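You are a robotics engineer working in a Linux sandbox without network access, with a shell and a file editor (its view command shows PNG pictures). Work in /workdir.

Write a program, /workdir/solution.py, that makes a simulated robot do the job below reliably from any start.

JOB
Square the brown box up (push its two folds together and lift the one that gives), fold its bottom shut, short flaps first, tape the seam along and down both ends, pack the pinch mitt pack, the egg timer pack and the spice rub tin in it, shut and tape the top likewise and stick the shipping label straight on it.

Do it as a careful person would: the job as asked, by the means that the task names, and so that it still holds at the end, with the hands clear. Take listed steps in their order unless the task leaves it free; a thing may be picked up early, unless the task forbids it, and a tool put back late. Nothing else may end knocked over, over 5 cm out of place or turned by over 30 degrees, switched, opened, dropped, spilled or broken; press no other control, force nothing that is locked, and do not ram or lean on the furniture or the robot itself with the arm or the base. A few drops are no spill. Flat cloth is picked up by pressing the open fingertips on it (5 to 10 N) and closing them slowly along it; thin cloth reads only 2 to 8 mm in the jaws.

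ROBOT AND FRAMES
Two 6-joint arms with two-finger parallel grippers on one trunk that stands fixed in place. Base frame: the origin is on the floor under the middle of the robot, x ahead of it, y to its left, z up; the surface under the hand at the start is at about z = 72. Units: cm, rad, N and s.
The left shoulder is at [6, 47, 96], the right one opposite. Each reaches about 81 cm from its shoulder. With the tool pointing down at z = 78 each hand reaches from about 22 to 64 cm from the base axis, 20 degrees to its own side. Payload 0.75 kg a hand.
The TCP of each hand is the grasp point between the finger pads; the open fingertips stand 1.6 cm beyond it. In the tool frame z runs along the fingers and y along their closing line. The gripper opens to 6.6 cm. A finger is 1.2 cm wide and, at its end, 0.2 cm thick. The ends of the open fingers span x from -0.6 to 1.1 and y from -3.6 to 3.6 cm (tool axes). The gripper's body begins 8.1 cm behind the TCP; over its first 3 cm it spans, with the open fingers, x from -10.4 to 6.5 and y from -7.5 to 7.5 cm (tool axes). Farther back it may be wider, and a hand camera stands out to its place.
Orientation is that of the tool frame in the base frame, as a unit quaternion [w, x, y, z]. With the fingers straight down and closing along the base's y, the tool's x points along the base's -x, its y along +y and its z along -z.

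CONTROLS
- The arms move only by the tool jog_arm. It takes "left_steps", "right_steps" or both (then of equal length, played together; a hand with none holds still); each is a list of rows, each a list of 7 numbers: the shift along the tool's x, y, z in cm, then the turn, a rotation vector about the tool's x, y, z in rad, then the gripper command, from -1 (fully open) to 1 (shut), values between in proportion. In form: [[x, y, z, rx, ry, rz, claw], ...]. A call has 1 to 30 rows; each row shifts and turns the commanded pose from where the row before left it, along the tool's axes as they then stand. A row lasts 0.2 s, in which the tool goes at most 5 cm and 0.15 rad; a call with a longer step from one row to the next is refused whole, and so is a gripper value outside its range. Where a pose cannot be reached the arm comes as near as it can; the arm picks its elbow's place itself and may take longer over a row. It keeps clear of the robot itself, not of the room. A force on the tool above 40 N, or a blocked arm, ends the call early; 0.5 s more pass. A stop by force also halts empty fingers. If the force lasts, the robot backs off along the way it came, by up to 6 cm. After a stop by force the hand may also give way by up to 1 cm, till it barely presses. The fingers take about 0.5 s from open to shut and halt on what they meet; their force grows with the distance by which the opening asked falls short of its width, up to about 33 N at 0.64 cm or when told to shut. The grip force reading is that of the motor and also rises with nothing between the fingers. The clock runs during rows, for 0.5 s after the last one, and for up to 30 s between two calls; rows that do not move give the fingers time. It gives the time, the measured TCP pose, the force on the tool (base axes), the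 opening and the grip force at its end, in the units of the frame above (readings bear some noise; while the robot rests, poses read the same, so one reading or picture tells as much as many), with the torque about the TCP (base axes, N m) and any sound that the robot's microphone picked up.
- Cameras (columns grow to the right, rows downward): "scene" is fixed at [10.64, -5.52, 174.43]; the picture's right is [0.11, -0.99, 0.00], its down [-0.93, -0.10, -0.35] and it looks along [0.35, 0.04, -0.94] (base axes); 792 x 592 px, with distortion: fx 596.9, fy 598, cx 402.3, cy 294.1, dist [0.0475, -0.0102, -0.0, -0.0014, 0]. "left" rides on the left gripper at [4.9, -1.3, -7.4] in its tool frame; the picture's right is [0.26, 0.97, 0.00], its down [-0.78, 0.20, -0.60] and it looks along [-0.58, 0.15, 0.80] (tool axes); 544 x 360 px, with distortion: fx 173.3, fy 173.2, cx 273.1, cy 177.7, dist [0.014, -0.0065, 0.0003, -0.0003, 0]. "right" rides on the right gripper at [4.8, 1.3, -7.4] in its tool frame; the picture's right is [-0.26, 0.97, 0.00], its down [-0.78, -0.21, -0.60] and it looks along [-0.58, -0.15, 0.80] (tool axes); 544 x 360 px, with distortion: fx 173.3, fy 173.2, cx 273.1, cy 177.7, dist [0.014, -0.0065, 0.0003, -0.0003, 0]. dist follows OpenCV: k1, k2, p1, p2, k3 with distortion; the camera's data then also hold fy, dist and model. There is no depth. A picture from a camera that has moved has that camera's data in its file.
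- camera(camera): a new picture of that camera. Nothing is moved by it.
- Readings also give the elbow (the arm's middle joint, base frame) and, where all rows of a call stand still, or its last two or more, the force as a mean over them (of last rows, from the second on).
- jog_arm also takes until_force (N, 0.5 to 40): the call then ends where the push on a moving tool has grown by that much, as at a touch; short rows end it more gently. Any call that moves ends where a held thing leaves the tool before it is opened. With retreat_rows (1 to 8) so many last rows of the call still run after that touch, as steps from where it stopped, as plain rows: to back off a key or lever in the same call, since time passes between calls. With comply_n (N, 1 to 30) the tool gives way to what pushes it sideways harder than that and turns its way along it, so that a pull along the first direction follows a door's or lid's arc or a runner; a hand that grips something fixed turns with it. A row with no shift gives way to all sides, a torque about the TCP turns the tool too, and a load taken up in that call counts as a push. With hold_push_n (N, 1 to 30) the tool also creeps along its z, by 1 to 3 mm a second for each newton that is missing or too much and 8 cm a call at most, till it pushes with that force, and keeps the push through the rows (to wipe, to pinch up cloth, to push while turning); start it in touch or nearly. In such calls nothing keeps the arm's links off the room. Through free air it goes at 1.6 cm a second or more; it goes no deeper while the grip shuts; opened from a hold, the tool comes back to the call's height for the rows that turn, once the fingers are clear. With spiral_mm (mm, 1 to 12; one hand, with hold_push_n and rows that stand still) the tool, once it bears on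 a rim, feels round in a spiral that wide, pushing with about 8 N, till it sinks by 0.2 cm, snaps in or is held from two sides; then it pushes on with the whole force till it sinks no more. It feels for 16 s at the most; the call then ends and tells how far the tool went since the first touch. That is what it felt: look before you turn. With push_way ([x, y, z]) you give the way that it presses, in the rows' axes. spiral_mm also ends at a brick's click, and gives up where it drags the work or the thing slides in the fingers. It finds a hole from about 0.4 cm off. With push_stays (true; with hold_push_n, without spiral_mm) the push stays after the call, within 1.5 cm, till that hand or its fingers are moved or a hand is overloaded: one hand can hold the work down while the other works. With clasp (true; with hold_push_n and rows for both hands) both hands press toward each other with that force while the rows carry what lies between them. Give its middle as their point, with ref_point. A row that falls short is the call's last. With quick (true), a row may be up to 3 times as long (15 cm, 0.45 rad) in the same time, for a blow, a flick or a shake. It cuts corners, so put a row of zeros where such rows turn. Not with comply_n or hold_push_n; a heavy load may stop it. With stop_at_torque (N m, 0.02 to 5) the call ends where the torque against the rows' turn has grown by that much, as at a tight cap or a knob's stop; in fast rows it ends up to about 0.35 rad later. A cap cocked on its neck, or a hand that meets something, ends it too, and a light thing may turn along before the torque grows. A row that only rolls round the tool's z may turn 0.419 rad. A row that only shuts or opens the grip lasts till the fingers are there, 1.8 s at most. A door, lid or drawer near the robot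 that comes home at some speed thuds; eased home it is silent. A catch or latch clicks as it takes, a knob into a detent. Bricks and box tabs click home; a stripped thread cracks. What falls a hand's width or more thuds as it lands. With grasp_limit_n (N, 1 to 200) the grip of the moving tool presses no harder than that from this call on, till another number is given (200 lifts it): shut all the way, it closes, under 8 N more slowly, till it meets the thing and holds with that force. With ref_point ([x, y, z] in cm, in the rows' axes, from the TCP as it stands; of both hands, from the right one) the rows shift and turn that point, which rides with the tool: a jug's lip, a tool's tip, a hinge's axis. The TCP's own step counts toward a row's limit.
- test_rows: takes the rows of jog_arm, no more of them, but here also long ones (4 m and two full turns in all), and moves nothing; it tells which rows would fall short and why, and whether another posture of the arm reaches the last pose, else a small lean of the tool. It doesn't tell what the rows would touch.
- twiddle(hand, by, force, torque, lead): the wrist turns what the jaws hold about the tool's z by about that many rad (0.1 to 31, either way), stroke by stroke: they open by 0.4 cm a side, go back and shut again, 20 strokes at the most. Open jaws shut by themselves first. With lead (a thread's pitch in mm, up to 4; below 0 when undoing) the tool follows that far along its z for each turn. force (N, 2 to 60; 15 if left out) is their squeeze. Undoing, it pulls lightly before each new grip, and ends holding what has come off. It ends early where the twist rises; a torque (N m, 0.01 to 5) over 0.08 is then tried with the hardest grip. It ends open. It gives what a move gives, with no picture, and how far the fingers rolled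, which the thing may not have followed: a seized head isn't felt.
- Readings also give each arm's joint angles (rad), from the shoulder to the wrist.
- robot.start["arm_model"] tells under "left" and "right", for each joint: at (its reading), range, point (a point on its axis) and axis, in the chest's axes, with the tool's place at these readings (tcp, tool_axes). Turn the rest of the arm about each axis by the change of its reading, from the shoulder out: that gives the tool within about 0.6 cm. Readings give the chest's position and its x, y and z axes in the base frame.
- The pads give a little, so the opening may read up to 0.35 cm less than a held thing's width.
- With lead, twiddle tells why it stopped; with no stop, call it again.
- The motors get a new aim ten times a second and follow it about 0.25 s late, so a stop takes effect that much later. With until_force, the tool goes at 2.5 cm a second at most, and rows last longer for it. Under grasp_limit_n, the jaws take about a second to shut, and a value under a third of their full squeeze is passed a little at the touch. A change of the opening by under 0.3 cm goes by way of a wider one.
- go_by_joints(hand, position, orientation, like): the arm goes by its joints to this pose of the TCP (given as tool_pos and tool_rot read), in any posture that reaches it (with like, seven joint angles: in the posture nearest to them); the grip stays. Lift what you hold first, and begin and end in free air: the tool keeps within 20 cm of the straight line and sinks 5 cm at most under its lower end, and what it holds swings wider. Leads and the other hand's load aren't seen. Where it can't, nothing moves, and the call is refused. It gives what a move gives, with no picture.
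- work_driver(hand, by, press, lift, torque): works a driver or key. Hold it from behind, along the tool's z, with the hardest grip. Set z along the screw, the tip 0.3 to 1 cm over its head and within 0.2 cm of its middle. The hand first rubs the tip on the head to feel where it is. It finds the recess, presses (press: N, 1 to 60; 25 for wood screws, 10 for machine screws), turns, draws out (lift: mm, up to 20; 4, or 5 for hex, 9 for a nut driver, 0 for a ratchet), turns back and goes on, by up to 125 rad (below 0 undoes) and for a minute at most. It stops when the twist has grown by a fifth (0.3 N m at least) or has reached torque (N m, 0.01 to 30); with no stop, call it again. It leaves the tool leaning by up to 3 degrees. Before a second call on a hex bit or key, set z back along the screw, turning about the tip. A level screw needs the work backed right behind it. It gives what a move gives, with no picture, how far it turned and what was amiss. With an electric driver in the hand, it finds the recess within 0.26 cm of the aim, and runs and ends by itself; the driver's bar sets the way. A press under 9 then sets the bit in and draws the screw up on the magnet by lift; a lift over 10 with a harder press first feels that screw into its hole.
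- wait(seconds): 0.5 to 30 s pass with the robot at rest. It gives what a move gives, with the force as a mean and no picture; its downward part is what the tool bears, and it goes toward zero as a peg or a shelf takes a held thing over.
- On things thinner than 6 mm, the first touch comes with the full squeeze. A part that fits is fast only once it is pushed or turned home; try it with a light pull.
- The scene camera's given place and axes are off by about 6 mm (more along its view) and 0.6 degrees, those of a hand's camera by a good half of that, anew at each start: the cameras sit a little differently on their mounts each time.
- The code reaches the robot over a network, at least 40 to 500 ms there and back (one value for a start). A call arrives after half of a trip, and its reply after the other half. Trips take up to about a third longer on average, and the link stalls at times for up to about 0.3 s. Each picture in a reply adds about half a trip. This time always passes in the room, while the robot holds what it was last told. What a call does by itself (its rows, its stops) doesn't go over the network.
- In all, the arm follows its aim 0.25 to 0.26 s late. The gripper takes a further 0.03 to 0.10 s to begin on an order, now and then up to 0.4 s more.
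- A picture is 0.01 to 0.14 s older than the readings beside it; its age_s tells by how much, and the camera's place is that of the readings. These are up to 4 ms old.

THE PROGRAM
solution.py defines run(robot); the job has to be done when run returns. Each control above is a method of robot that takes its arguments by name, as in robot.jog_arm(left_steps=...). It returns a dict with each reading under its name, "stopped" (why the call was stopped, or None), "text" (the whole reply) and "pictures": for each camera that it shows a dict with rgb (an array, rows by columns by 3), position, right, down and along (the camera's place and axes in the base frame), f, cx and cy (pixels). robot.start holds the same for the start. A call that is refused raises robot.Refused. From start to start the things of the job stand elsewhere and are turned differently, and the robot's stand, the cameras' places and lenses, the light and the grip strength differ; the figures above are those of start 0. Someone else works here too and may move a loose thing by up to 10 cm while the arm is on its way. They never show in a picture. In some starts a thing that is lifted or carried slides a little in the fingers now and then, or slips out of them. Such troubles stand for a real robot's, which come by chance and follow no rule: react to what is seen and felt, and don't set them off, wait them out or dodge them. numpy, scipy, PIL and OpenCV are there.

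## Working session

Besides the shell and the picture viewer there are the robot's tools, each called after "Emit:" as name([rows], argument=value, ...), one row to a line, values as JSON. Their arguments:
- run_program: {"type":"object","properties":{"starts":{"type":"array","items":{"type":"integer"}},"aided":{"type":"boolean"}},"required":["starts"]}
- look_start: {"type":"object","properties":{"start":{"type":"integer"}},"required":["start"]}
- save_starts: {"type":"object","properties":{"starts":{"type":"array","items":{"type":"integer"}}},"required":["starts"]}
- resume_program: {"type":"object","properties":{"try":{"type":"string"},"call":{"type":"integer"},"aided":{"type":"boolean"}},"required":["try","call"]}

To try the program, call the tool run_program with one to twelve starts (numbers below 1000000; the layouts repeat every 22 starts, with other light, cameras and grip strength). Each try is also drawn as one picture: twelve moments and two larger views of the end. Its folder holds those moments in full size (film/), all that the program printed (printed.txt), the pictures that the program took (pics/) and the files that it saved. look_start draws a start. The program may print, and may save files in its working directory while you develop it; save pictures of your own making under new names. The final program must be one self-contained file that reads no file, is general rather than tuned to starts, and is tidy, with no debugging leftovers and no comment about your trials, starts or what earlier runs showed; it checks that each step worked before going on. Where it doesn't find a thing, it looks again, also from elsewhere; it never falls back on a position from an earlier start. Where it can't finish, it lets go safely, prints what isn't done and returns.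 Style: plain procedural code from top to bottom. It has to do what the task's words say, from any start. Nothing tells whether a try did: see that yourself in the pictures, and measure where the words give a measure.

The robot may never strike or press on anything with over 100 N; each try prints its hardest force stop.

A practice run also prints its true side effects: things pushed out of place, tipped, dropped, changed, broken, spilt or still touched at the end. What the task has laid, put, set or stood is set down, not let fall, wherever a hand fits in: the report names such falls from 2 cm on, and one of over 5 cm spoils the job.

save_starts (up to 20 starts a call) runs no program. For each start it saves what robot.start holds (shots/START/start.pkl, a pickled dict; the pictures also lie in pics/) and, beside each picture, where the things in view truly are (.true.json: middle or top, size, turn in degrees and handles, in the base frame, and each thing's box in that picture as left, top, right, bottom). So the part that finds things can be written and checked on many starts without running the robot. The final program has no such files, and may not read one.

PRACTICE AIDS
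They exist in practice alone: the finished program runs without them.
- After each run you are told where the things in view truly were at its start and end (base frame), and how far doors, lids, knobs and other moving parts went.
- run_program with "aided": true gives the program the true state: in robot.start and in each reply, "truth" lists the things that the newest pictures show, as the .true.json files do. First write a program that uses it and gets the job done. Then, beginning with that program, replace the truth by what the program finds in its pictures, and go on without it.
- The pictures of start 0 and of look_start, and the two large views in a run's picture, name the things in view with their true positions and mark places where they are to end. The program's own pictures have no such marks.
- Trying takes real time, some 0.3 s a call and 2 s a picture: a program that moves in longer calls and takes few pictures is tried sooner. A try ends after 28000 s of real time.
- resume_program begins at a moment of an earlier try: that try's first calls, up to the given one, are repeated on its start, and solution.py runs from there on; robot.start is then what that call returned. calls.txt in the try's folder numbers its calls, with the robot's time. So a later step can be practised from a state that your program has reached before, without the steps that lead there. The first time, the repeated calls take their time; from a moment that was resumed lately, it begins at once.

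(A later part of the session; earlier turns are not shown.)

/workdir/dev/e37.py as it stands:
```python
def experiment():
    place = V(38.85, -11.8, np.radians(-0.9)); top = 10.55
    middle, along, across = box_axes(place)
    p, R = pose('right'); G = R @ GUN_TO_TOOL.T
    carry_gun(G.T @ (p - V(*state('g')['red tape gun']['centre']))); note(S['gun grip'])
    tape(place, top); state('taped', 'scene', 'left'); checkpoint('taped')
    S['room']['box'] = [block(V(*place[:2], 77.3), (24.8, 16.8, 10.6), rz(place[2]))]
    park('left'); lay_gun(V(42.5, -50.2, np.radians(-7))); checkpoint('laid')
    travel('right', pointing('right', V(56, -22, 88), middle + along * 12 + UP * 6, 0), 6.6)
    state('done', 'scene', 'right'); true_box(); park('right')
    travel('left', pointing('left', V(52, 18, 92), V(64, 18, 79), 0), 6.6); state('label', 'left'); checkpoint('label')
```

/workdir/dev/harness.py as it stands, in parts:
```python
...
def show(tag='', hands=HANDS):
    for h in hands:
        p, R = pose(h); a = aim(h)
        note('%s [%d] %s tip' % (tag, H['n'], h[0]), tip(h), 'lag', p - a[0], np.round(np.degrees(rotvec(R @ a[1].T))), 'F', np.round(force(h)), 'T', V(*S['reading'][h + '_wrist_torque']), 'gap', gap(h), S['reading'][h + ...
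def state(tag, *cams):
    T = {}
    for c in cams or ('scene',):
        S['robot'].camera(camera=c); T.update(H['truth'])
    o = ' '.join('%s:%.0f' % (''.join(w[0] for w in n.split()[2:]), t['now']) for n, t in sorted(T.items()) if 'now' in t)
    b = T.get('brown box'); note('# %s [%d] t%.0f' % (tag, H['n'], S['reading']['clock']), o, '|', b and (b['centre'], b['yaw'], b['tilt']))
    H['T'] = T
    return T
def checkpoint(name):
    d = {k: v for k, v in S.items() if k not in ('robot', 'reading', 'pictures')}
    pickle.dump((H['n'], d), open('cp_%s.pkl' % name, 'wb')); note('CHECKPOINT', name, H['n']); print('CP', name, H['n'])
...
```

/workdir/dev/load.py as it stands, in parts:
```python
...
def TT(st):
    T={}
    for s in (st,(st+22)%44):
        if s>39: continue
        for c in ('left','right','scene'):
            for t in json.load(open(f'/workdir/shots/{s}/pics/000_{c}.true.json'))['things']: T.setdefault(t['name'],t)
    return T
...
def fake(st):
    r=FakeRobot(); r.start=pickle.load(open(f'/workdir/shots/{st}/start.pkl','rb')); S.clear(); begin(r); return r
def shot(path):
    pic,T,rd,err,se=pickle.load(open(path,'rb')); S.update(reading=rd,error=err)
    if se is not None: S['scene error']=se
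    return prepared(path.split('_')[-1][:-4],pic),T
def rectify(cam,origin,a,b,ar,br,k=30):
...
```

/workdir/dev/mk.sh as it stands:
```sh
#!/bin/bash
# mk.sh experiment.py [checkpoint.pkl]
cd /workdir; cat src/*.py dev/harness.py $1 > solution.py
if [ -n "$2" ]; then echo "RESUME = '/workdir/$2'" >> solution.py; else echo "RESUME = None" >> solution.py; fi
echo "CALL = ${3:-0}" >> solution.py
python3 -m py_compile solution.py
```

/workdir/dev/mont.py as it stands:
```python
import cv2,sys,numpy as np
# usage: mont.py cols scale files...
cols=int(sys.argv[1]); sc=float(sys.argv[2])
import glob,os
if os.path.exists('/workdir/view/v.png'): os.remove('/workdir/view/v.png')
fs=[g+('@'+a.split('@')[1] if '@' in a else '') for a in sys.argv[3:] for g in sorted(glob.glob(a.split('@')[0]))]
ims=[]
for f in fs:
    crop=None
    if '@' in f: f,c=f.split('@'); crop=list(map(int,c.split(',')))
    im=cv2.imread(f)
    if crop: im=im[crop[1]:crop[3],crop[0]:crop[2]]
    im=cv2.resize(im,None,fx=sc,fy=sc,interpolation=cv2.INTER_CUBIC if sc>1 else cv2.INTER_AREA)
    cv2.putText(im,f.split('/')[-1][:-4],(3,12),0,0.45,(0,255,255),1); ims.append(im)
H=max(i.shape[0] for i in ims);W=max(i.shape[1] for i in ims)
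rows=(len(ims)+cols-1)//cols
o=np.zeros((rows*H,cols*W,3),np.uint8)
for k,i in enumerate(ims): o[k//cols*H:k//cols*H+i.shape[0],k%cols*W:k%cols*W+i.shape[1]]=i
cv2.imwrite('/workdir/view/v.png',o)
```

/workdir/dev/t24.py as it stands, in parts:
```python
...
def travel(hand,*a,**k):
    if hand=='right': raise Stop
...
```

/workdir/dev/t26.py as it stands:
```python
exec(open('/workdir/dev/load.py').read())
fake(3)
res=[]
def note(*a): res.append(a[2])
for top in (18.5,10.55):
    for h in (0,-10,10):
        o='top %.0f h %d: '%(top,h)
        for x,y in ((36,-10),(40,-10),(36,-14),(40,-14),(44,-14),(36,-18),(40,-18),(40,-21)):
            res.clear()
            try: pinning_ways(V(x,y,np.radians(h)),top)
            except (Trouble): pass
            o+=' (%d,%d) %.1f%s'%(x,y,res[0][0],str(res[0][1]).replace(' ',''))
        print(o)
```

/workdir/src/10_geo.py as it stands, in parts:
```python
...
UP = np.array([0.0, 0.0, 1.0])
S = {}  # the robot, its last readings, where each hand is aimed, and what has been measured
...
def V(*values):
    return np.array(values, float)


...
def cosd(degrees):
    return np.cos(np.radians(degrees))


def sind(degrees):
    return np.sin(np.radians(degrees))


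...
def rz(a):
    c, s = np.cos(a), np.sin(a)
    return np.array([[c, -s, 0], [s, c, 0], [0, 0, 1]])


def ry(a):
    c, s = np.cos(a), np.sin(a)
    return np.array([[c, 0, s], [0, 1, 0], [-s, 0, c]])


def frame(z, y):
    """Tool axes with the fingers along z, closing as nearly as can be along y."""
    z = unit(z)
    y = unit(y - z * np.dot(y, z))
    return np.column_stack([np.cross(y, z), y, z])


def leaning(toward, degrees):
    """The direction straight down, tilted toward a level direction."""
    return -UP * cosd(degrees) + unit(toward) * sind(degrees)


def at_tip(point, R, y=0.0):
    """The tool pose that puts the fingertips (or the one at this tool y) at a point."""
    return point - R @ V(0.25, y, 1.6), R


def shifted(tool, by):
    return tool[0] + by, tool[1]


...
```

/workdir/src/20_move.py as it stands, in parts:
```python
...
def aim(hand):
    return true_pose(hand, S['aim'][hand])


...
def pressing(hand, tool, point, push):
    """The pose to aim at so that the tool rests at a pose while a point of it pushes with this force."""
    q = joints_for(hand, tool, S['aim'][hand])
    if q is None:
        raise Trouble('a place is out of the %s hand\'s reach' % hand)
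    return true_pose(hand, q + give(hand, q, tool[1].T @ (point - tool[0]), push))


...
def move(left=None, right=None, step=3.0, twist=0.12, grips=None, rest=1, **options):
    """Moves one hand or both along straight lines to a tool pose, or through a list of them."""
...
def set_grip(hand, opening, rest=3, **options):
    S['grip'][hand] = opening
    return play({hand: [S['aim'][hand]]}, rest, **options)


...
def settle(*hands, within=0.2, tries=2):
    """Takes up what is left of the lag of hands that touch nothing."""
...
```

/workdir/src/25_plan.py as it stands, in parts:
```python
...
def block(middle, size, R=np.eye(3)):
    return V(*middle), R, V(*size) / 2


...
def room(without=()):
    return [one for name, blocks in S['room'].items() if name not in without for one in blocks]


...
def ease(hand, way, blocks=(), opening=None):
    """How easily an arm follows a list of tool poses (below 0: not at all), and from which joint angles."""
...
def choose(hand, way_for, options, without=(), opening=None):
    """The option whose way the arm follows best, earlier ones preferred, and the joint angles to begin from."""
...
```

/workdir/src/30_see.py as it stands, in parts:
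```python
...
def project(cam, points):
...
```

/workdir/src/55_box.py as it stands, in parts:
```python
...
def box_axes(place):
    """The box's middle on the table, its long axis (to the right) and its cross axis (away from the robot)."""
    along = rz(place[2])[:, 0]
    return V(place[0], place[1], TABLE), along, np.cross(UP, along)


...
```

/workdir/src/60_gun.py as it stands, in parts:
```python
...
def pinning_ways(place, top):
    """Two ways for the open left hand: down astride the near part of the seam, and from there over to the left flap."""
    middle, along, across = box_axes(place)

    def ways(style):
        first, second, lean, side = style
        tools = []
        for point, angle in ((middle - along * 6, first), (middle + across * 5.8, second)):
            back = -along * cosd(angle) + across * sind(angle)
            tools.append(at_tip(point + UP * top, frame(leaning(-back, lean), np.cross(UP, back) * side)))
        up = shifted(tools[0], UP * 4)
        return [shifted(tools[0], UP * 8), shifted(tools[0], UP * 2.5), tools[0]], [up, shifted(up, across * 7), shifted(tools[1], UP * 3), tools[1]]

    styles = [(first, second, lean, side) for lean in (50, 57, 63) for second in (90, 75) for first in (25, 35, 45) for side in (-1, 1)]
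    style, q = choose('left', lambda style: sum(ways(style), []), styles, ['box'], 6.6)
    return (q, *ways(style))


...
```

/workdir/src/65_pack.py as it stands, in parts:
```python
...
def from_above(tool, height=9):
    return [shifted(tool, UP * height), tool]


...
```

View /workdir/view/v.png

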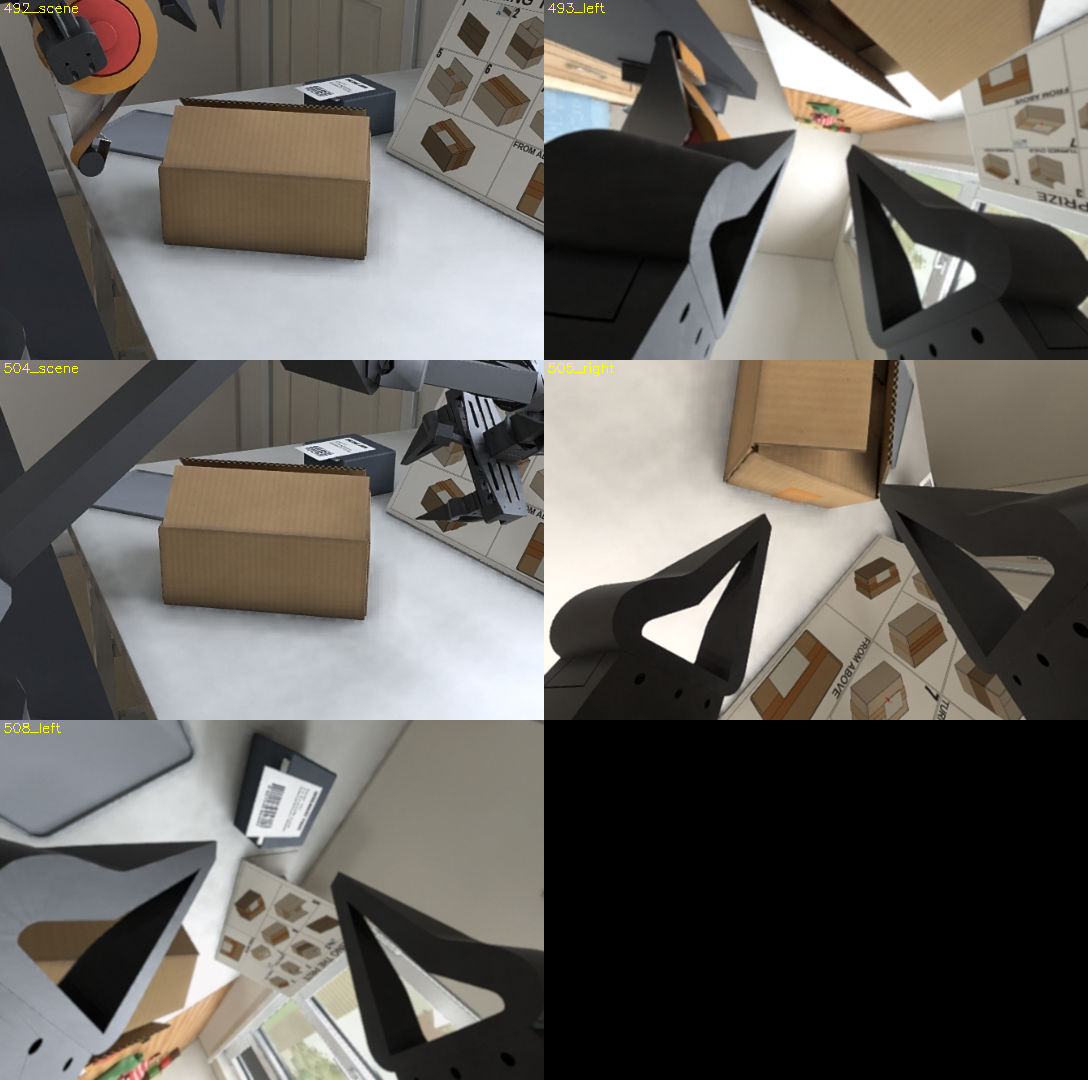

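```bash
cd /workdir && python3 - <<'EOF'
s=open('src/60_gun.py').read()
a=s.index('    def ways(style):'); b=s.index("    style, q = choose('left', lambda style: sum(ways")
s=s[:a]+'''    def ways(style):
        first, second, dip = style

        def tool(near, left, height, angle, lean=50):
            back = -along * cosd(angle) + across * sind(angle)
            return at_tip(middle - along * near + across * left + UP * (top + height), frame(leaning(-back, lean), np.cross(back, UP)))

        return ([tool(6, 0, height, first) for height in (8, 2.5, 0)],
                [tool(6, 0, 4, first), tool(6, 9, 4, first, dip), tool(3, 11, 4, 60, dip), tool(0, 5.8, 3, second), tool(0, 5.8, 0, second)])

    styles = [(first, second, dip) for dip in (30, 50) for second in (90, 100, 80) for first in (25, 18, 33)]
'''+s[b:]
open('src/60_gun.py','w').write(s)
EOF
python3 dev/t26.py; dev/mk.sh dev/e37.py runs/064_start3/cp_deep.pkl 466
```

```text
top 18 h 0:  (36,-10) 1.0(25,90,30) (40,-10) 1.0(25,90,30) (36,-14) 1.0(25,90,30) (40,-14) 1.0(25,90,30) (44,-14) 1.0(25,90,30) (36,-18) 1.0(33,90,30) (40,-18) 0.6(33,90,30) (40,-21) 0.0None
top 18 h -10:  (36,-10) 1.0(25,90,30) (40,-10) 1.0(25,90,30) (36,-14) 1.0(25,90,30) (40,-14) 1.0(25,90,30) (44,-14) 1.0(25,90,30) (36,-18) 1.0(25,90,30) (40,-18) 1.0(25,90,30) (40,-21) 0.4(33,80,30)
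top 18 h 10:  (36,-10) 1.0(25,100,30) (40,-10) 1.0(25,90,30) (36,-14) 1.0(33,100,30) (40,-14) 0.9(33,90,30) (44,-14) 0.3(33,90,30) (36,-18) 0.0None (40,-18) 0.0None (40,-21) 0.0None
top 11 h 0:  (36,-10) 0.2(25,90,30) (40,-10) 1.0(25,90,30) (36,-14) 0.2(25,90,30) (40,-14) 1.0(25,90,30) (44,-14) 1.0(33,90,30) (36,-18) 0.2(25,90,30) (40,-18) 0.6(33,90,30) (40,-21) 0.0None
top 11 h -10:  (36,-10) 0.7(33,90,30) (40,-10) 1.0(25,90,30) (36,-14) 0.7(33,90,30) (40,-14) 1.0(25,90,30) (44,-14) 1.0(25,80,30) (36,-18) 0.7(33,90,30) (40,-18) 0.9(25,80,30) (40,-21) 0.5(33,80,30)
top 11 h 10:  (36,-10) 0.2(25,90,30) (40,-10) 0.8(25,100,30) (36,-14) 0.2(25,90,30) (40,-14) 0.7(33,90,30) (44,-14) 0.5(33,90,30) (36,-18) 0.0None (40,-18) 0.0None (40,-21) 0.0None
```

Emit:
resume_program(try="064_start3", call=466, aided=true)

```text
start 3: the program ran to its end; ended at 1182 s after 37 calls; force stops 0; side effects: none; picture: runs/068_start3/film.png
truly, at the start (base frame, cm): brown box middle [39.9, -10.8, 72.2], turned -73.0 degrees; pinch mitt pack middle [47.4, 15.0, 74.4], turned 37.0 degrees; brown box inside top [35.6, -12.2, 80.3], turned -73.0 degrees; egg timer pack middle [41.5, 21.8, 74.2], turned 41.0 degrees; spice rub tin middle [35.5, 28.8, 74.4], turned 41.0 degrees; shipping label middle [66.6, 18.4, 79.5], turned -83.0 degrees; brown box left bottom flap middle [30.3, -9.6, 72.8], turned to 0.0 degrees (shut 90.0, open 0.0); prize tray middle [41.5, 21.8, 72.4], turned 41.0 degrees; brown box left wall middle [38.7, -7.0, 72.8], turned to 2.0 degrees (shut 90.0, open 0.0); brown box front bottom flap middle [31.2, -13.6, 72.2], turned to 0.0 degrees (shut 90.0, open 0.0); brown box left top flap middle [47.0, -4.4, 72.8], turned to 0.0 degrees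 (shut 90.0, open 0.0); brown box front top flap middle [48.6, -8.1, 72.2], turned to 0.0 degrees (shut 90.0, open 0.0); brown box back bottom flap middle [35.9, -28.8, 73.1], turned to 0.0 degrees (shut 90.0, open 0.0); brown box back wall middle [44.7, -26.1, 73.1], turned to 178.0 degrees (shut 90.0, open 0.0); brown box back top flap middle [53.4, -23.4, 73.1], turned to 0.0 degrees (shut 90.0, open 0.0); brown box right bottom flap middle [37.5, -32.5, 72.5], turned to -0.0 degrees (shut 90.0, open 0.0)
truly, at the end (base frame, cm): brown box middle [39.0, -20.0, 77.2], turned 179.0 degrees; shipping label middle [66.6, 18.4, 79.5], turned -83.0 degrees; prize tray middle [41.4, 23.9, 72.4], turned 43.0 degrees; label feeder middle [69.2, 18.7, 75.7], turned -83.0 degrees; brown box back wall middle [38.7, -3.7, 77.2], turned to 92.4 degrees (shut 90.0, open 0.0); brown box front top flap middle [39.1, -16.0, 82.3], turned to 90.2 degrees (shut 90.0, open 0.0); brown box back top flap middle [38.6, -7.7, 82.3], turned to 90.3 degrees (shut 90.0, open 0.0); brown box right top flap middle [30.7, -11.6, 81.8], turned to 91.7 degrees (shut 90.0, open 0.0); brown box left wall middle [51.0, -12.0, 77.2], turned to 87.6 degrees (shut 90.0, open 0.0); brown box right wall middle [26.7, -11.7, 77.2], turned to 87.6 degrees (shut 90.0, open 0.0); red tape gun middle [41.9, -50.0, 74.9], turned -8.0 degrees; brown box front bottom flap middle [39.1, -16.0, 72.2], turned to 90.0 degrees (shut 90.0, open 0.0); box leaflet middle [81.6, -13.6, 85.3], turned -82.0 degrees
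truly, parts that move: brown box left bottom flap turns from 90 (shut) to 0 (open) degrees: 0 at the start, 0 to 89.8 on the way, 89.7 at the end; brown box left wall turns from 90 (shut) to 0 (open) degrees: 2 at the start, 2 to 87.6 on the way, 87.6 at the end; brown box front bottom flap turns from 90 (shut) to 0 (open) degrees: 0 at the start, 0 to 90 on the way, 90 at the end; brown box left top flap turns from 90 (shut) to 0 (open) degrees: 0 at the start, 0 to 90.5 on the way, 90.5 at the end; brown box front top flap turns from 90 (shut) to 0 (open) degrees: 0 at the start, 0 to 90.3 on the way, 90.2 at the end; brown box back bottom flap turns from 90 (shut) to 0 (open) degrees: 0 at the start, 0 to 90 on the way, 90 at the end; brown box back wall turns from 90 (shut) to 0 (open) degrees: 178 at the start, 92.4 to 178 on the way, 92.4 at the end; brown box back top flap turns from 90 (shut) to 0 (open) degrees: 0 at the start, 0 to 90.3 on the way, 90.3 at the end
CP ready 475
CP taped 490
CP laid 497
CP label 503
```

```bash
cd /workdir && dev/L 170 | sed 's/bbf:90 //; s/fbf:90 //; s/lbf:90 //; s/rbf:90 //'; R=$(ls -d runs/* | tail -1); python3 dev/mont.py 2 1 $(ls $R/*_*.png | tail -5 | head -4| sed 's/scene.png/scene.png@100,150,644,510/')
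```

```text
runs/068_start3
# g [467] t1069 btf:46 bw:92 ftf:49 ltf:90 lw:88 rtf:92 rw:88 | ([39.0, -20.0, 77.2], 179.0, 90)
[-6.07 -1.62 -4.98]
(-18, 9, 5)  [468] roller a -18.10 z 9.08 y 0.07 F [-26. -10.  -2.] T [ 0.35  0.14 -0.37] 1.31
   choose left (np.float64(0.9865543325130914), (25, 90, 30))
(-16, -4.5, 5)  [473] roller a -15.99 z -4.14 y -0.22 F [2. 1. 0.] T [-0.1   0.08 -0.29] 1.31
CHECKPOINT ready 475
   call 476 ['heard: rip']
(-13.6, -4.5, 5, 6)  [476] roller a -12.81 z -4.94 y 0.71 F [ 3. -2.  0.] T [ 0.38 -1.14  0.69] 1.41
   call 477 ['heard: rip']
(-13.6, -0.8, 5, 6, 2)  [477] roller a -12.64 z -0.85 y 0.82 F [ 6. -1. -7.] T [ 0.54 -0.97  0.41] 1.43
   call 478 ['heard: rip']
(-11.5, np.float64(1.6518310239242802), 15, 0.5)  [478] roller a -10.96 z 1.42 y 0.30 F [19.  8. -3.] T [0.19 0.12 0.34] 1.32
   call 479 ['heard: rip, rip, rip']
(-2, 1.2, 15, 0.5, -11)  [479] roller a -1.46 z 1.01 y -0.11 F [11.  6. -0.] T [-0.03 -0.15  0.28] 1.32
   call 482 ['heard: rip, rip, rip']
   call 483 ['heard: rip']
(11.5, 1.2, 30, 0.5, -7)  [483] roller a 11.87 z 1.09 y 0.15 F [ 6.  5. -0.] T [ 0.09 -0.37  0.27] 1.32
(13.6, -0.5, 50)  [484] roller a 13.73 z -0.58 y 0.15 F [0. 1. 3.] T [-0.17  0.41 -0.16] 1.32
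   call 485 ['heard: rip, rip, snap, rip']
(13.6, -5.5, 50, -6, -1)  [485] roller a 13.12 z -5.56 y -0.04 F [-7. -6.  5.] T [-0.19  1.17 -0.14] 1.41
   call 486 ['heard: snap']
(13.6, -5.5, 34, -3)  [486] roller a 13.39 z -5.28 y 0.27 F [-7. -3. -9.] T [ 0.38  0.76 -0.3 ] 1.42
(18, 5, 20)  [487] roller a 18.02 z 4.68 y 0.06 F [-1.  2. -5.] T [ 0.    0.21 -0.23] 1.3
# taped [490] t1145 btf:90 bw:92 ftf:90 ltf:90 lw:88 rtf:92 rw:88 | ([39.0, -20.0, 77.2], 179.0, 90)
CHECKPOINT taped 490
laid [494] r tip [ 35.97 -50.43  72.08] lag [-0.09  0.39 -0.38] [ 1.  0. -1.] F [ 4. -2.  2.] T [-0.01  0.71 -0.1 ] gap 1.29 24.1
CHECKPOINT laid 497
# done [500] t1174 btf:90 bw:92 ftf:90 ltf:90 lw:88 rtf:92 rw:88 | ([39.0, -20.0, 77.2], 179.0, 90)
   true box [ 38.85 -11.85  77.2 ] 179.3
# label [503] t1181 btf:90 bw:92 ftf:90 ltf:90 lw:88 rtf:92 rw:88 | ([39.0, -20.0, 77.2], 179.0, 90)
CHECKPOINT label 503
```

View /workdir/view/v.png

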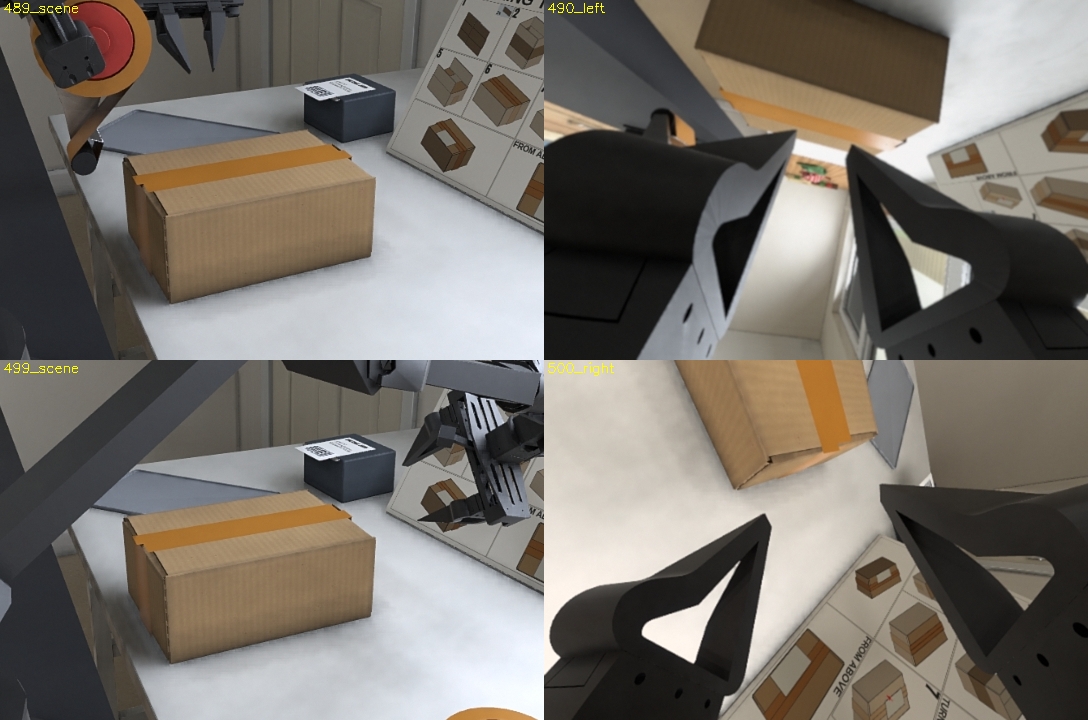

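```bash
cd /workdir; grep heard runs/061_start3/log.txt | tail -4; cat > dev/t27.py <<'EOF'
exec(open('/workdir/dev/load.py').read())
fake(3)
cam,T=shot('runs/068_start3/499_scene.pkl'); m,al,ac=box_axes(V(38.85,-11.85,np.radians(-0.7)))
cv2.imwrite('view/a0.png',rectify(cam,m-al*12.4,-ac,UP,(-10,10),(-1,13),25))
cv2.imwrite('view/a1.png',rectify(cam,m+UP*10.5,al,ac,(-14,14),(-9,9),20))
cam,T=shot('runs/068_start3/503_left.pkl'); print(T['shipping label'],T['label feeder']); R=rz(np.radians(7))
cv2.imwrite('view/a2.png',rectify(cam,V(66.6,18.4,79.5),R[:,0],R[:,1],(-9,11),(-8,8),25))
im=cv2.imread('runs/068_start3/499_scene.png'); cv2.imwrite('view/a3.png',cv2.resize(im[215:275,385:505],None,fx=5,fy=5,interpolation=cv2.INTER_CUBIC))
EOF
python3 dev/t27.py; python3 dev/mont.py 2 1 view/a[0-3].png
```

```text
   call 202 ['heard: rip, rip']
   call 206 ['heard: rip']
   call 207 ['heard: rip']
   call 209 ['heard: snap']
{'name': 'shipping label', 'centre': [66.6, 18.4, 79.5], 'size': [7.6, 11.4, 0.0], 'yaw': -83.0, 'tilt': 0, 'foot_top_z': [79.4, 79.6]} {'name': 'label feeder', 'centre': [69.2, 18.7, 75.7], 'size': [12.0, 11.8, 7.5], 'yaw': -83.0, 'tilt': 0, 'foot_top_z': [72.0, 79.5]}
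```

View /workdir/view/v.png

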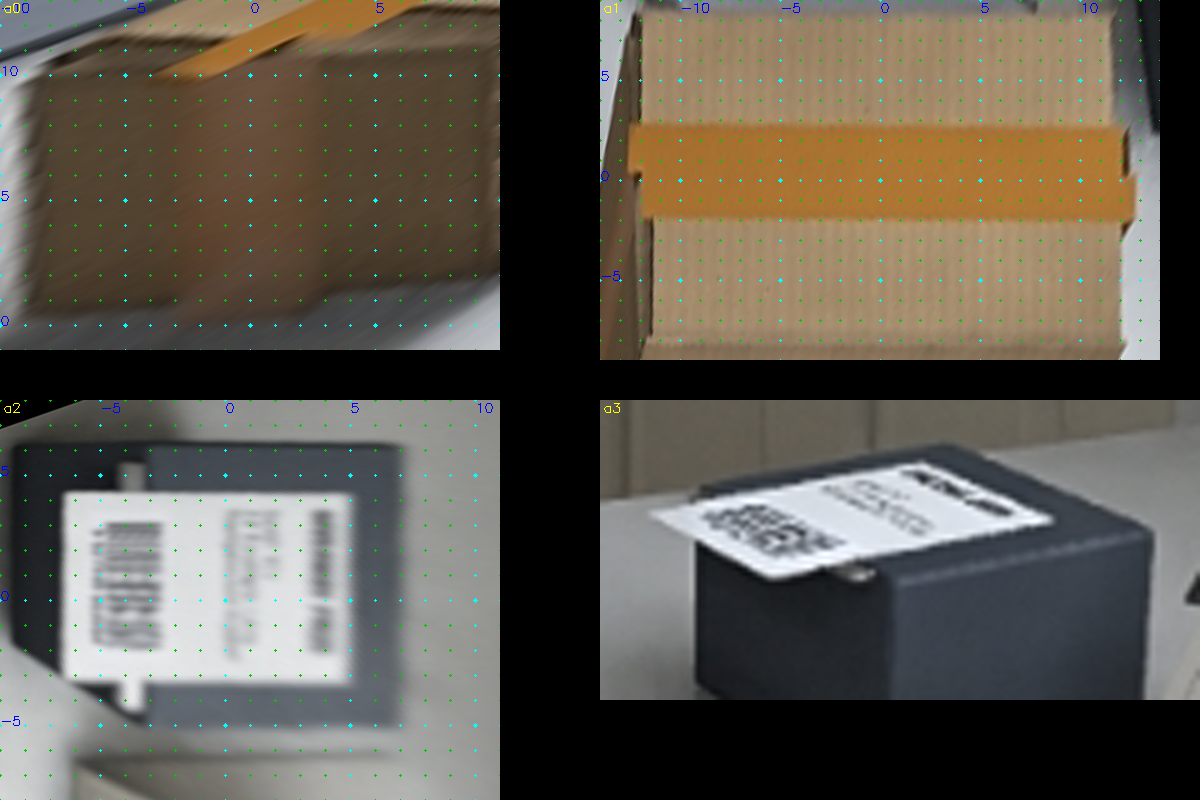

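```bash
cd /workdir && grep -o '"[a-z_]*goal[a-z_]*"[^}]*' start0/pics/000_scene*.json shots/0/pics/*.json | head -5; cat > dev/t28.py <<'EOF'
exec(open('/workdir/dev/load.py').read())
def label_grasp(point, heading, style):
    swing, tilt, side = style
    ahead = rz(heading + np.radians(swing))[:, 0]
    R = frame(ahead * cosd(tilt) - UP * sind(tilt), UP * side)
    return at_tip(point, R)
for st in (3,0,2,8,12,14,16,17,20):
    fake(st); T=TT(st); t=T['shipping label']; h=np.radians(t['yaw']+90); c=V(*t['centre']); f=rz(h)[:,0]
    S['room']['feeder']=[block(c+f*3.0-UP*3.9,(11.8,12,7.2),rz(h))]; del S['room']['leaflet']
    o='%d %s %d: '%(st,c[:2],t['yaw']+90)
    for swing in (0,-25,-45):
        for tilt in (15,25):
            sc=[]
            for side in (1,-1):
                g=label_grasp(c-f*4.2,h,(swing,tilt,side)); way=[shifted(g,-g[1][:,2]*5),g,shifted(g,-f*8+UP*4)]
                a=ease('left',way,room(['feeder']),2)[0]
                g=label_grasp(V(34.7,-8,83),0,(swing,tilt+10,side)); b=ease('left',from_above(g),room(),2)[0]
                sc.append('%.1f,%.1f'%(max(a,-1),max(b,-1)))
            o+=' s%d t%d %s'%(swing,tilt,'|'.join(sc))
    print(o)
EOF
python3 dev/t28.py
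```

```text
3 [66.6 18.4] 7:  s0 t15 1.0,0.3|1.0,0.3 s0 t25 1.0,0.4|1.0,0.4 s-25 t15 1.0,0.5|1.0,0.6 s-25 t25 1.0,0.6|1.0,0.6 s-45 t15 1.0,0.9|1.0,0.9 s-45 t25 1.0,0.7|1.0,0.7
0 [68.7 14.7] 4:  s0 t15 0.6,0.3|0.6,0.3 s0 t25 0.9,0.4|0.9,0.4 s-25 t15 1.0,0.5|1.0,0.6 s-25 t25 0.9,0.6|0.9,0.6 s-45 t15 1.0,0.9|1.0,0.9 s-45 t25 0.9,0.7|1.0,0.7
2 [63.4 14.7] 31:  s0 t15 -1.0,0.3|-1.0,0.3 s0 t25 -1.0,0.4|-1.0,0.4 s-25 t15 0.8,0.5|0.8,0.6 s-25 t25 1.0,0.6|1.0,0.6 s-45 t15 1.0,0.9|1.0,0.9 s-45 t25 1.0,0.7|1.0,0.7
8 [67.  22.5] -22:  s0 t15 1.0,0.3|1.0,0.3 s0 t25 1.0,0.4|1.0,0.4 s-25 t15 1.0,0.5|1.0,0.6 s-25 t25 1.0,0.6|1.0,0.6 s-45 t15 0.9,0.9|0.8,0.9 s-45 t25 1.0,0.7|1.0,0.7
12 [63.6 13.2] 13:  s0 t15 0.5,0.3|0.5,0.3 s0 t25 0.8,0.4|0.9,0.4 s-25 t15 1.0,0.5|1.0,0.6 s-25 t25 1.0,0.6|1.0,0.6 s-45 t15 1.0,0.9|1.0,0.9 s-45 t25 1.0,0.7|1.0,0.7
14 [64.8  7.6] -21:  s0 t15 1.0,0.3|1.0,0.3 s0 t25 1.0,0.4|1.0,0.4 s-25 t15 1.0,0.5|1.0,0.6 s-25 t25 1.0,0.6|1.0,0.6 s-45 t15 0.7,0.9|0.7,0.9 s-45 t25 1.0,0.7|1.0,0.7
16 [68.  13.5] 12:  s0 t15 0.1,0.3|0.2,0.3 s0 t25 0.4,0.4|0.5,0.4 s-25 t15 1.0,0.5|1.0,0.6 s-25 t25 1.0,0.6|1.0,0.6 s-45 t15 1.0,0.9|1.0,0.9 s-45 t25 0.8,0.7|0.8,0.7
17 [66.2 19. ] -29:  s0 t15 1.0,0.3|1.0,0.3 s0 t25 1.0,0.4|1.0,0.4 s-25 t15 1.0,0.5|1.0,0.6 s-25 t25 1.0,0.6|1.0,0.6 s-45 t15 0.6,0.9|0.5,0.9 s-45 t25 1.0,0.7|0.9,0.7
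20 [53.8  2.1] 11:  s0 t15 -1.0,0.3|0.0,0.3 s0 t25 0.3,0.4|0.4,0.4 s-25 t15 1.0,0.5|1.0,0.6 s-25 t25 1.0,0.6|1.0,0.6 s-45 t15 1.0,0.9|1.0,0.9 s-45 t25 1.0,0.7|1.0,0.7
```

```bash
cd /workdir && cat > dev/e38.py <<'EOF'
def label_grasp(point, heading, style):
    swing, tilt, side = style
    ahead = rz(heading + np.radians(swing))[:, 0]
    return at_tip(point, frame(ahead * cosd(tilt) - UP * sind(tilt), UP * side))
def lab(tag, *cams):
    T = state(tag, *cams); t = T.get('shipping label'); show(tag, ['left']); note('    label', t and (t['centre'], t['size'], t['yaw'], t['tilt'], t['foot_top_z']), 'feeder', T.get('label feeder', {}).get('centre'))
def experiment():
    h = np.radians(7); f = rz(h)[:, 0]; c = V(66.6, 18.4, 79.5)
    seen = V(*project.__globals__['V'](-0.75, 0.35, 0)) @ rz(h).T * 0.5
    g = label_grasp(c - f * 4.3 + seen, h, (-30, 20, 1)); z = g[1][:, 2]
    travel('left', shifted(g, -z * 5), 2.6); settle('left'); lab('before', 'scene', 'left')
    move(left=g, step=0.8); settle('left'); lab('at', 'scene', 'left')
    set_grip('left', 0); lab('shut', 'scene', 'left'); checkpoint('pinched')
    move(left=shifted(g, -f * 3 + UP * 1), step=0.5); lab('3', 'scene')
    move(left=shifted(g, -f * 7 + UP * 3), step=0.5); lab('7', 'scene')
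    move(left=shifted(g, -f * 14 + UP * 8), step=1); lab('14', 'scene', 'left')
    g = label_grasp(V(34.5, -8, 89), np.radians(-0.7), (-30, 20, 1))
    move(left=g, step=2); lab('over', 'scene', 'left'); checkpoint('over')
EOF
dev/mk.sh dev/e38.py runs/068_start3/cp_label.pkl 503
```

```text
(no output)
```

Emit:
resume_program(try="068_start3", call=503, aided=true)

```text
start 3: the program ran to its end; ended at 1211 s after 23 calls; force stops 0; side effects: parcel label is still touched; picture: runs/069_start3/film.png
truly, at the start (base frame, cm): brown box middle [39.9, -10.8, 72.2], turned -73.0 degrees; pinch mitt pack middle [47.4, 15.0, 74.4], turned 37.0 degrees; brown box inside top [35.6, -12.2, 80.3], turned -73.0 degrees; egg timer pack middle [41.5, 21.8, 74.2], turned 41.0 degrees; spice rub tin middle [35.5, 28.8, 74.4], turned 41.0 degrees; shipping label middle [66.6, 18.4, 79.5], turned -83.0 degrees; brown box left bottom flap middle [30.3, -9.6, 72.8], turned to 0.0 degrees (shut 90.0, open 0.0); prize tray middle [41.5, 21.8, 72.4], turned 41.0 degrees; brown box left wall middle [38.7, -7.0, 72.8], turned to 2.0 degrees (shut 90.0, open 0.0); brown box front bottom flap middle [31.2, -13.6, 72.2], turned to 0.0 degrees (shut 90.0, open 0.0); brown box left top flap middle [47.0, -4.4, 72.8], turned to 0.0 degrees (shut 90.0, open 0.0); brown box front top flap middle [48.6, -8.1, 72.2], turned to 0.0 degrees (shut 90.0, open 0.0); brown box back bottom flap middle [35.9, -28.8, 73.1], turned to 0.0 degrees (shut 90.0, open 0.0); brown box back wall middle [44.7, -26.1, 73.1], turned to 178.0 degrees (shut 90.0, open 0.0); brown box back top flap middle [53.4, -23.4, 73.1], turned to 0.0 degrees (shut 90.0, open 0.0); brown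 box right bottom flap middle [37.5, -32.5, 72.5], turned to -0.0 degrees (shut 90.0, open 0.0)
truly, at the end (base frame, cm): brown box middle [39.0, -20.0, 77.2], turned 179.0 degrees; shipping label middle [37.8, -7.7, 87.0], turned -93.0 degrees; brown box right top flap middle [30.7, -11.6, 81.8], turned to 91.7 degrees (shut 90.0, open 0.0); brown box back top flap middle [38.6, -7.7, 82.3], turned to 90.3 degrees (shut 90.0, open 0.0); brown box front top flap middle [39.1, -16.0, 82.3], turned to 90.2 degrees (shut 90.0, open 0.0); brown box right wall middle [26.7, -11.7, 77.2], turned to 87.6 degrees (shut 90.0, open 0.0); brown box back wall middle [38.7, -3.7, 77.2], turned to 92.4 degrees (shut 90.0, open 0.0); brown box front bottom flap middle [39.1, -16.0, 72.2], turned to 90.0 degrees (shut 90.0, open 0.0); brown box left wall middle [51.0, -12.0, 77.2], turned to 87.6 degrees (shut 90.0, open 0.0); red tape gun middle [41.9, -50.0, 74.9], turned -9.0 degrees; prize tray middle [41.4, 23.9, 72.4], turned 43.0 degrees
truly, parts that move: brown box left bottom flap turns from 90 (shut) to 0 (open) degrees: 0 at the start, 0 to 89.8 on the way, 89.7 at the end; brown box left wall turns from 90 (shut) to 0 (open) degrees: 2 at the start, 2 to 87.6 on the way, 87.6 at the end; brown box front bottom flap turns from 90 (shut) to 0 (open) degrees: 0 at the start, 0 to 90 on the way, 90 at the end; brown box left top flap turns from 90 (shut) to 0 (open) degrees: 0 at the start, 0 to 90.5 on the way, 90.5 at the end; brown box front top flap turns from 90 (shut) to 0 (open) degrees: 0 at the start, 0 to 90.3 on the way, 90.2 at the end; brown box back bottom flap turns from 90 (shut) to 0 (open) degrees: 0 at the start, 0 to 90 on the way, 90 at the end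; brown box back wall turns from 90 (shut) to 0 (open) degrees: 178 at the start, 92.4 to 178 on the way, 92.4 at the end; brown box back top flap turns from 90 (shut) to 0 (open) degrees: 0 at the start, 0 to 90.3 on the way, 90.3 at the end
CP pinched 516
CP over 526
```

```bash
cd /workdir && dev/L 170 | grep -v '^#'; R=$(ls -d runs/* | tail -1); python3 dev/mont.py 4 1.5 $(ls $R/*_*.png | sed 's/scene.png/scene.png@230,140,530,340/; s/left.png/left.png@120,0,420,200/')
```

```text
runs/069_start3
before [509] l tip [57.59 19.86 81.32] lag [-0.03  0.01  0.1 ] [ 0. -0.  0.] F [  8.  -4. -10.] T [ 0.12  0.27 -0.11] gap 2.56 0.1
    label ([66.6, 18.4, 79.5], [7.6, 11.4, 0.0], -83.0, 0, [79.4, 79.6]) feeder [69.2, 18.7, 75.7]
at [513] l tip [61.9  17.91 79.63] lag [-0.04 -0.08  0.12] [-0. -0. -0.] F [ 3. -2.  5.] T [0.06 0.32 0.06] gap 2.56 0.1
    label ([66.6, 18.4, 79.5], [7.6, 11.4, 0.0], -83.0, 0, [79.4, 79.6]) feeder [69.2, 18.7, 75.7]
shut [516] l tip [61.91 17.93 79.67] lag [-0.03 -0.07  0.16] [-2.  0.  0.] F [ 1. -2.  4.] T [-0.3   0.05  0.16] gap 0.23 23.6
    label ([66.6, 18.4, 79.8], [7.6, 11.4, 0.0], -83.0, 0, [79.5, 80.2]) feeder [69.2, 18.7, 75.7]
CHECKPOINT pinched 516
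3 [518] l tip [58.94 17.84 80.6 ] lag [-0.03  0.2   0.09] [-0. -0.  0.] F [ 10.  -5. -10.] T [ 0.13  0.29 -0.13] gap 0.02 23.5
    label ([63.6, 18.2, 80.5], [7.6, 11.4, 0.0], -85.0, 10, [79.3, 81.7]) feeder [69.2, 18.7, 75.7]
7 [520] l tip [54.93 17.17 82.52] lag [-0.07  0.02  0.01] [-0. -0.  0.] F [  9.  -4. -10.] T [-0.01 -0.07 -0.07] gap 0.02 24.1
    label ([59.5, 17.7, 81.6], [7.6, 11.4, 0.0], -85.0, 20, [79.5, 83.6]) feeder [69.2, 18.7, 75.7]
14 [523] l tip [47.99 16.53 87.46] lag [-0.05  0.23 -0.05] [-0. -0.  0.] F [  7.  -6. -10.] T [ 0.01 -0.07 -0.05] gap 0.02 22.8
    label ([51.9, 17.2, 85.3], [7.6, 11.4, 0.0], -85.0, 34, [81.9, 88.6]) feeder [69.2, 18.7, 75.7]
over [526] l tip [34.32 -7.79 89.28] lag [-0.18  0.21  0.28] [-0. -0.  0.] F [-2. 10.  4.] T [0.   0.01 0.08] gap 0.02 24.1
    label ([37.8, -7.7, 87.0], [7.6, 11.4, 0.0], -93.0, 34, [83.7, 90.4]) feeder None
CHECKPOINT over 526
```

View /workdir/view/v.png

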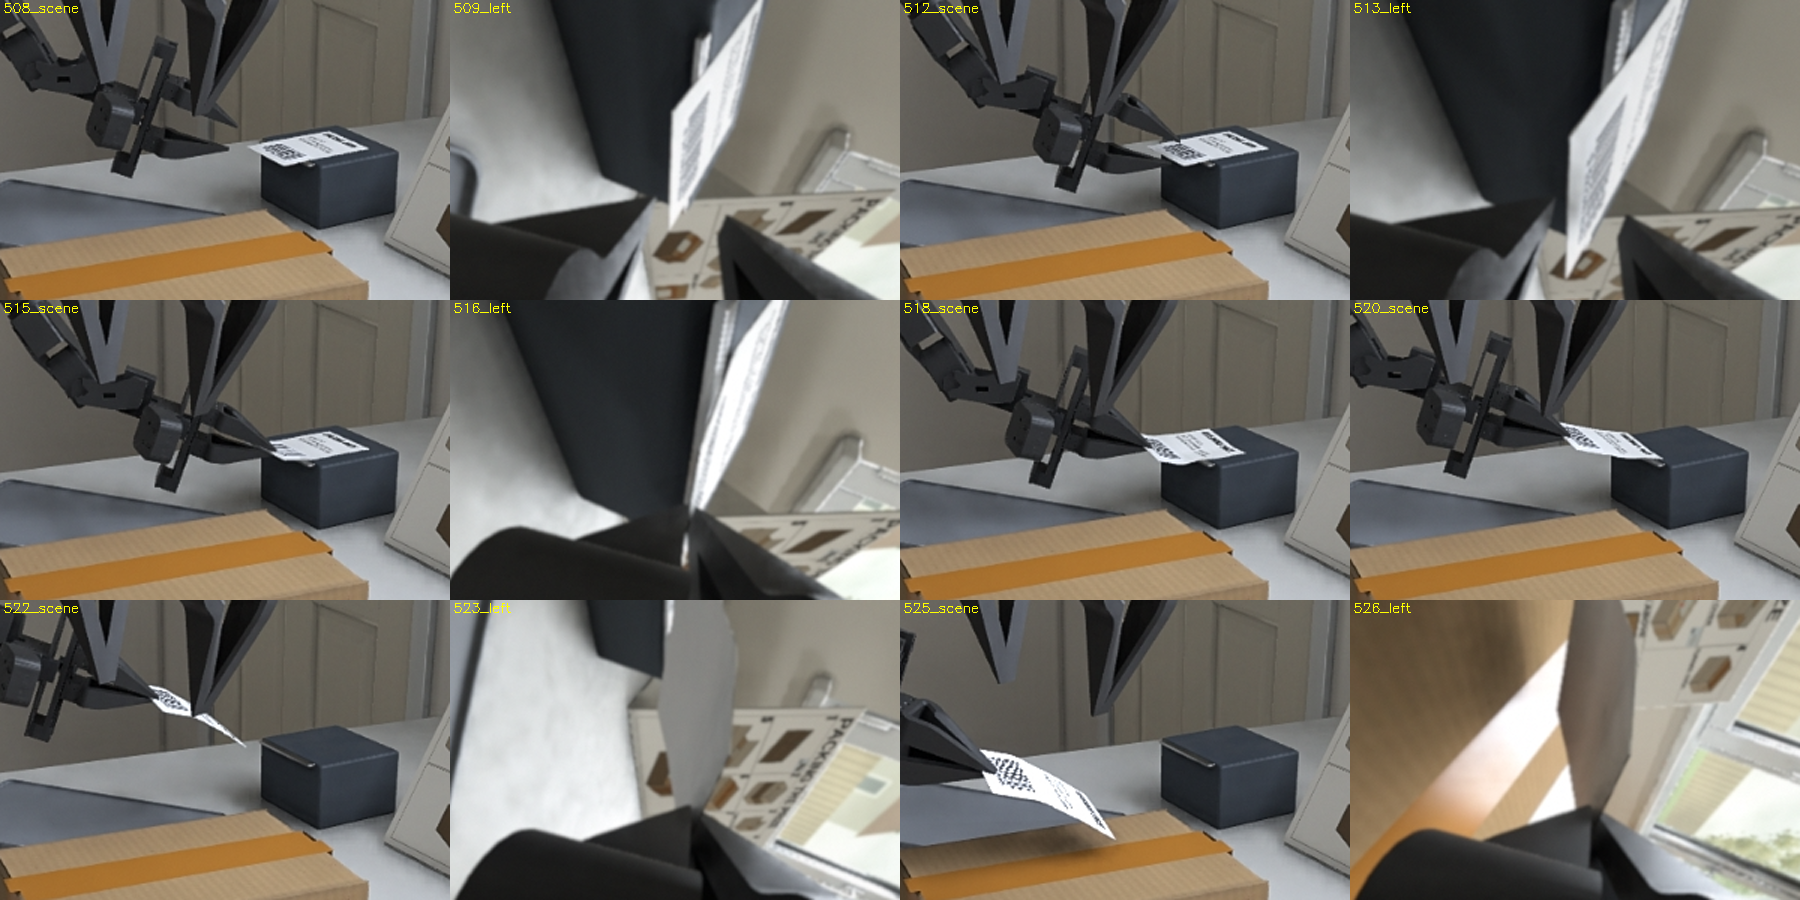

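```bash
cd /workdir && cat > dev/e39.py <<'EOF'
def label_grasp(point, heading, style):
    swing, tilt, side = style
    return at_tip(point, rz(heading) @ ry(np.radians(tilt)) @ frame(rz(np.radians(swing))[:, 0], UP * side))
def lab(tag, *cams):
    T = state(tag, *cams); t = T.get('shipping label'); show(tag, ['right' if tag[0] == 'p' else 'left']); note('    label', t and (t['centre'], t['yaw'], t['tilt'], t['foot_top_z']), 'box', T.get('brown box', {}).get('centre'))
def experiment():
    place = V(38.85, -11.85, np.radians(-0.7)); top = 10.5
    middle, along, across = box_axes(place); spot = middle + across * 3.8 + UP * top; style = (-30, 22, 1)
    def held(h): return label_grasp(spot + along * (5.7 - np.sqrt(10.2 ** 2 - h * h)) + UP * h, place[2] + np.radians(2), style)
    move(left=held(7), step=1); settle('left'); lab('7', 'scene')
    move(left=[held(h) for h in (6, 5, 4)], step=0.4); lab('4', 'scene')
    move(left=[held(h) for h in (3, 2, 1, 0.6)], step=0.4); lab('0.6', 'scene'); checkpoint('down')
    R = frame(leaning(across, 25), across * 0 + along)
    def presser(a, h): return at_tip(spot + along * a + UP * h, R)
    travel('right', presser(2.5, 5), 2.5); settle('right')
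    move(right=pressing('right', presser(2.5, 0), spot + along * 2.5, -UP * 7), step=0.6); lab('pressed', 'scene'); checkpoint('pinned')
    set_grip('left', 1.0); lab('open', 'scene')
    move(left=shifted(aim('left'), -along * 1.5 + UP * 0.3), step=0.3); lab('back1.5', 'scene')
    move(left=shifted(aim('left'), -along * 2.5 + UP * 0.5), step=0.3); lab('back4', 'scene')
    move(left=shifted(aim('left'), -along * 2 + across * 8 + UP * 6), step=1); lab('away', 'scene')
    move(right=presser(2.5, 6)); lab('p up', 'scene'); checkpoint('loose')
    move(right=presser(-3.5, 2)); move(right=pressing('right', presser(-3.5, 0), spot - along * 3.5, -UP * 7), step=0.6)
    move(right=presser(-3.5, 8)); lab('p up2', 'scene')
EOF
dev/mk.sh dev/e39.py runs/069_start3/cp_over.pkl 526
```

```text
(no output)
```

Emit:
resume_program(try="069_start3", call=526, aided=true)

```text
start 3: the program ran to its end; ended at 1251 s after 26 calls; force stops 0; side effects: none; picture: runs/070_start3/film.png
truly, at the start (base frame, cm): brown box middle [39.9, -10.8, 72.2], turned -73.0 degrees; pinch mitt pack middle [47.4, 15.0, 74.4], turned 37.0 degrees; brown box inside top [35.6, -12.2, 80.3], turned -73.0 degrees; egg timer pack middle [41.5, 21.8, 74.2], turned 41.0 degrees; spice rub tin middle [35.5, 28.8, 74.4], turned 41.0 degrees; shipping label middle [66.6, 18.4, 79.5], turned -83.0 degrees; brown box left bottom flap middle [30.3, -9.6, 72.8], turned to 0.0 degrees (shut 90.0, open 0.0); prize tray middle [41.5, 21.8, 72.4], turned 41.0 degrees; brown box left wall middle [38.7, -7.0, 72.8], turned to 2.0 degrees (shut 90.0, open 0.0); brown box front bottom flap middle [31.2, -13.6, 72.2], turned to 0.0 degrees (shut 90.0, open 0.0); brown box left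 top flap middle [47.0, -4.4, 72.8], turned to 0.0 degrees (shut 90.0, open 0.0); brown box front top flap middle [48.6, -8.1, 72.2], turned to 0.0 degrees (shut 90.0, open 0.0); brown box back bottom flap middle [35.9, -28.8, 73.1], turned to 0.0 degrees (shut 90.0, open 0.0); brown box back wall middle [44.7, -26.1, 73.1], turned to 178.0 degrees (shut 90.0, open 0.0); brown box back top flap middle [53.4, -23.4, 73.1], turned to 0.0 degrees (shut 90.0, open 0.0); brown box right bottom flap middle [37.5, -32.5, 72.5], turned to -0.0 degrees (shut 90.0, open 0.0)
truly, at the end (base frame, cm): brown box middle [39.1, -20.1, 77.2], turned 179.0 degrees; shipping label middle [38.9, -8.0, 82.5], turned -90.0 degrees; brown box back top flap middle [38.7, -7.8, 82.3], turned to 90.3 degrees (shut 90.0, open 0.0); brown box right top flap middle [30.8, -11.6, 81.8], turned to 91.7 degrees (shut 90.0, open 0.0); brown box front top flap middle [39.2, -16.0, 82.3], turned to 90.1 degrees (shut 90.0, open 0.0); brown box left top flap middle [47.1, -12.2, 81.9], turned to 90.4 degrees (shut 90.0, open 0.0); brown box back wall middle [38.8, -3.7, 77.2], turned to 92.4 degrees (shut 90.0, open 0.0); brown box right wall middle [26.8, -11.7, 77.2], turned to 87.6 degrees (shut 90.0, open 0.0); brown box front bottom flap middle [39.2, -16.0, 72.2], turned to 90.0 degrees (shut 90.0, open 0.0); brown box left wall middle [51.1, -12.1, 77.2], turned to 87.6 degrees (shut 90.0, open 0.0); prize tray middle [41.4, 23.9, 72.4], turned 43.0 degrees
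truly, parts that move: brown box left bottom flap turns from 90 (shut) to 0 (open) degrees: 0 at the start, 0 to 0 on the way, 0 at the end; brown box left wall turns from 90 (shut) to 0 (open) degrees: 2 at the start, 2 to 87.6 on the way, 87.6 at the end; brown box front bottom flap turns from 90 (shut) to 0 (open) degrees: 0 at the start, 0 to 90 on the way, 90 at the end; brown box left top flap turns from 90 (shut) to 0 (open) degrees: 0 at the start, 0 to 90.4 on the way, 90.4 at the end; brown box front top flap turns from 90 (shut) to 0 (open) degrees: 0 at the start, 0 to 90.2 on the way, 90.1 at the end; brown box back bottom flap turns from 90 (shut) to 0 (open) degrees: 0 at the start, 0 to 0 on the way, 0 at the end; brown box back wall turns from 90 (shut) to 0 (open) degrees: 178 at the start, 92.4 to 178 on the way, 92.4 at the end; brown box back top flap turns from 90 (shut) to 0 (open) degrees: 0 at the start, 0 to 90.3 on the way, 90.3 at the end
CP down 534
CP pinned 538
CP loose 548
```

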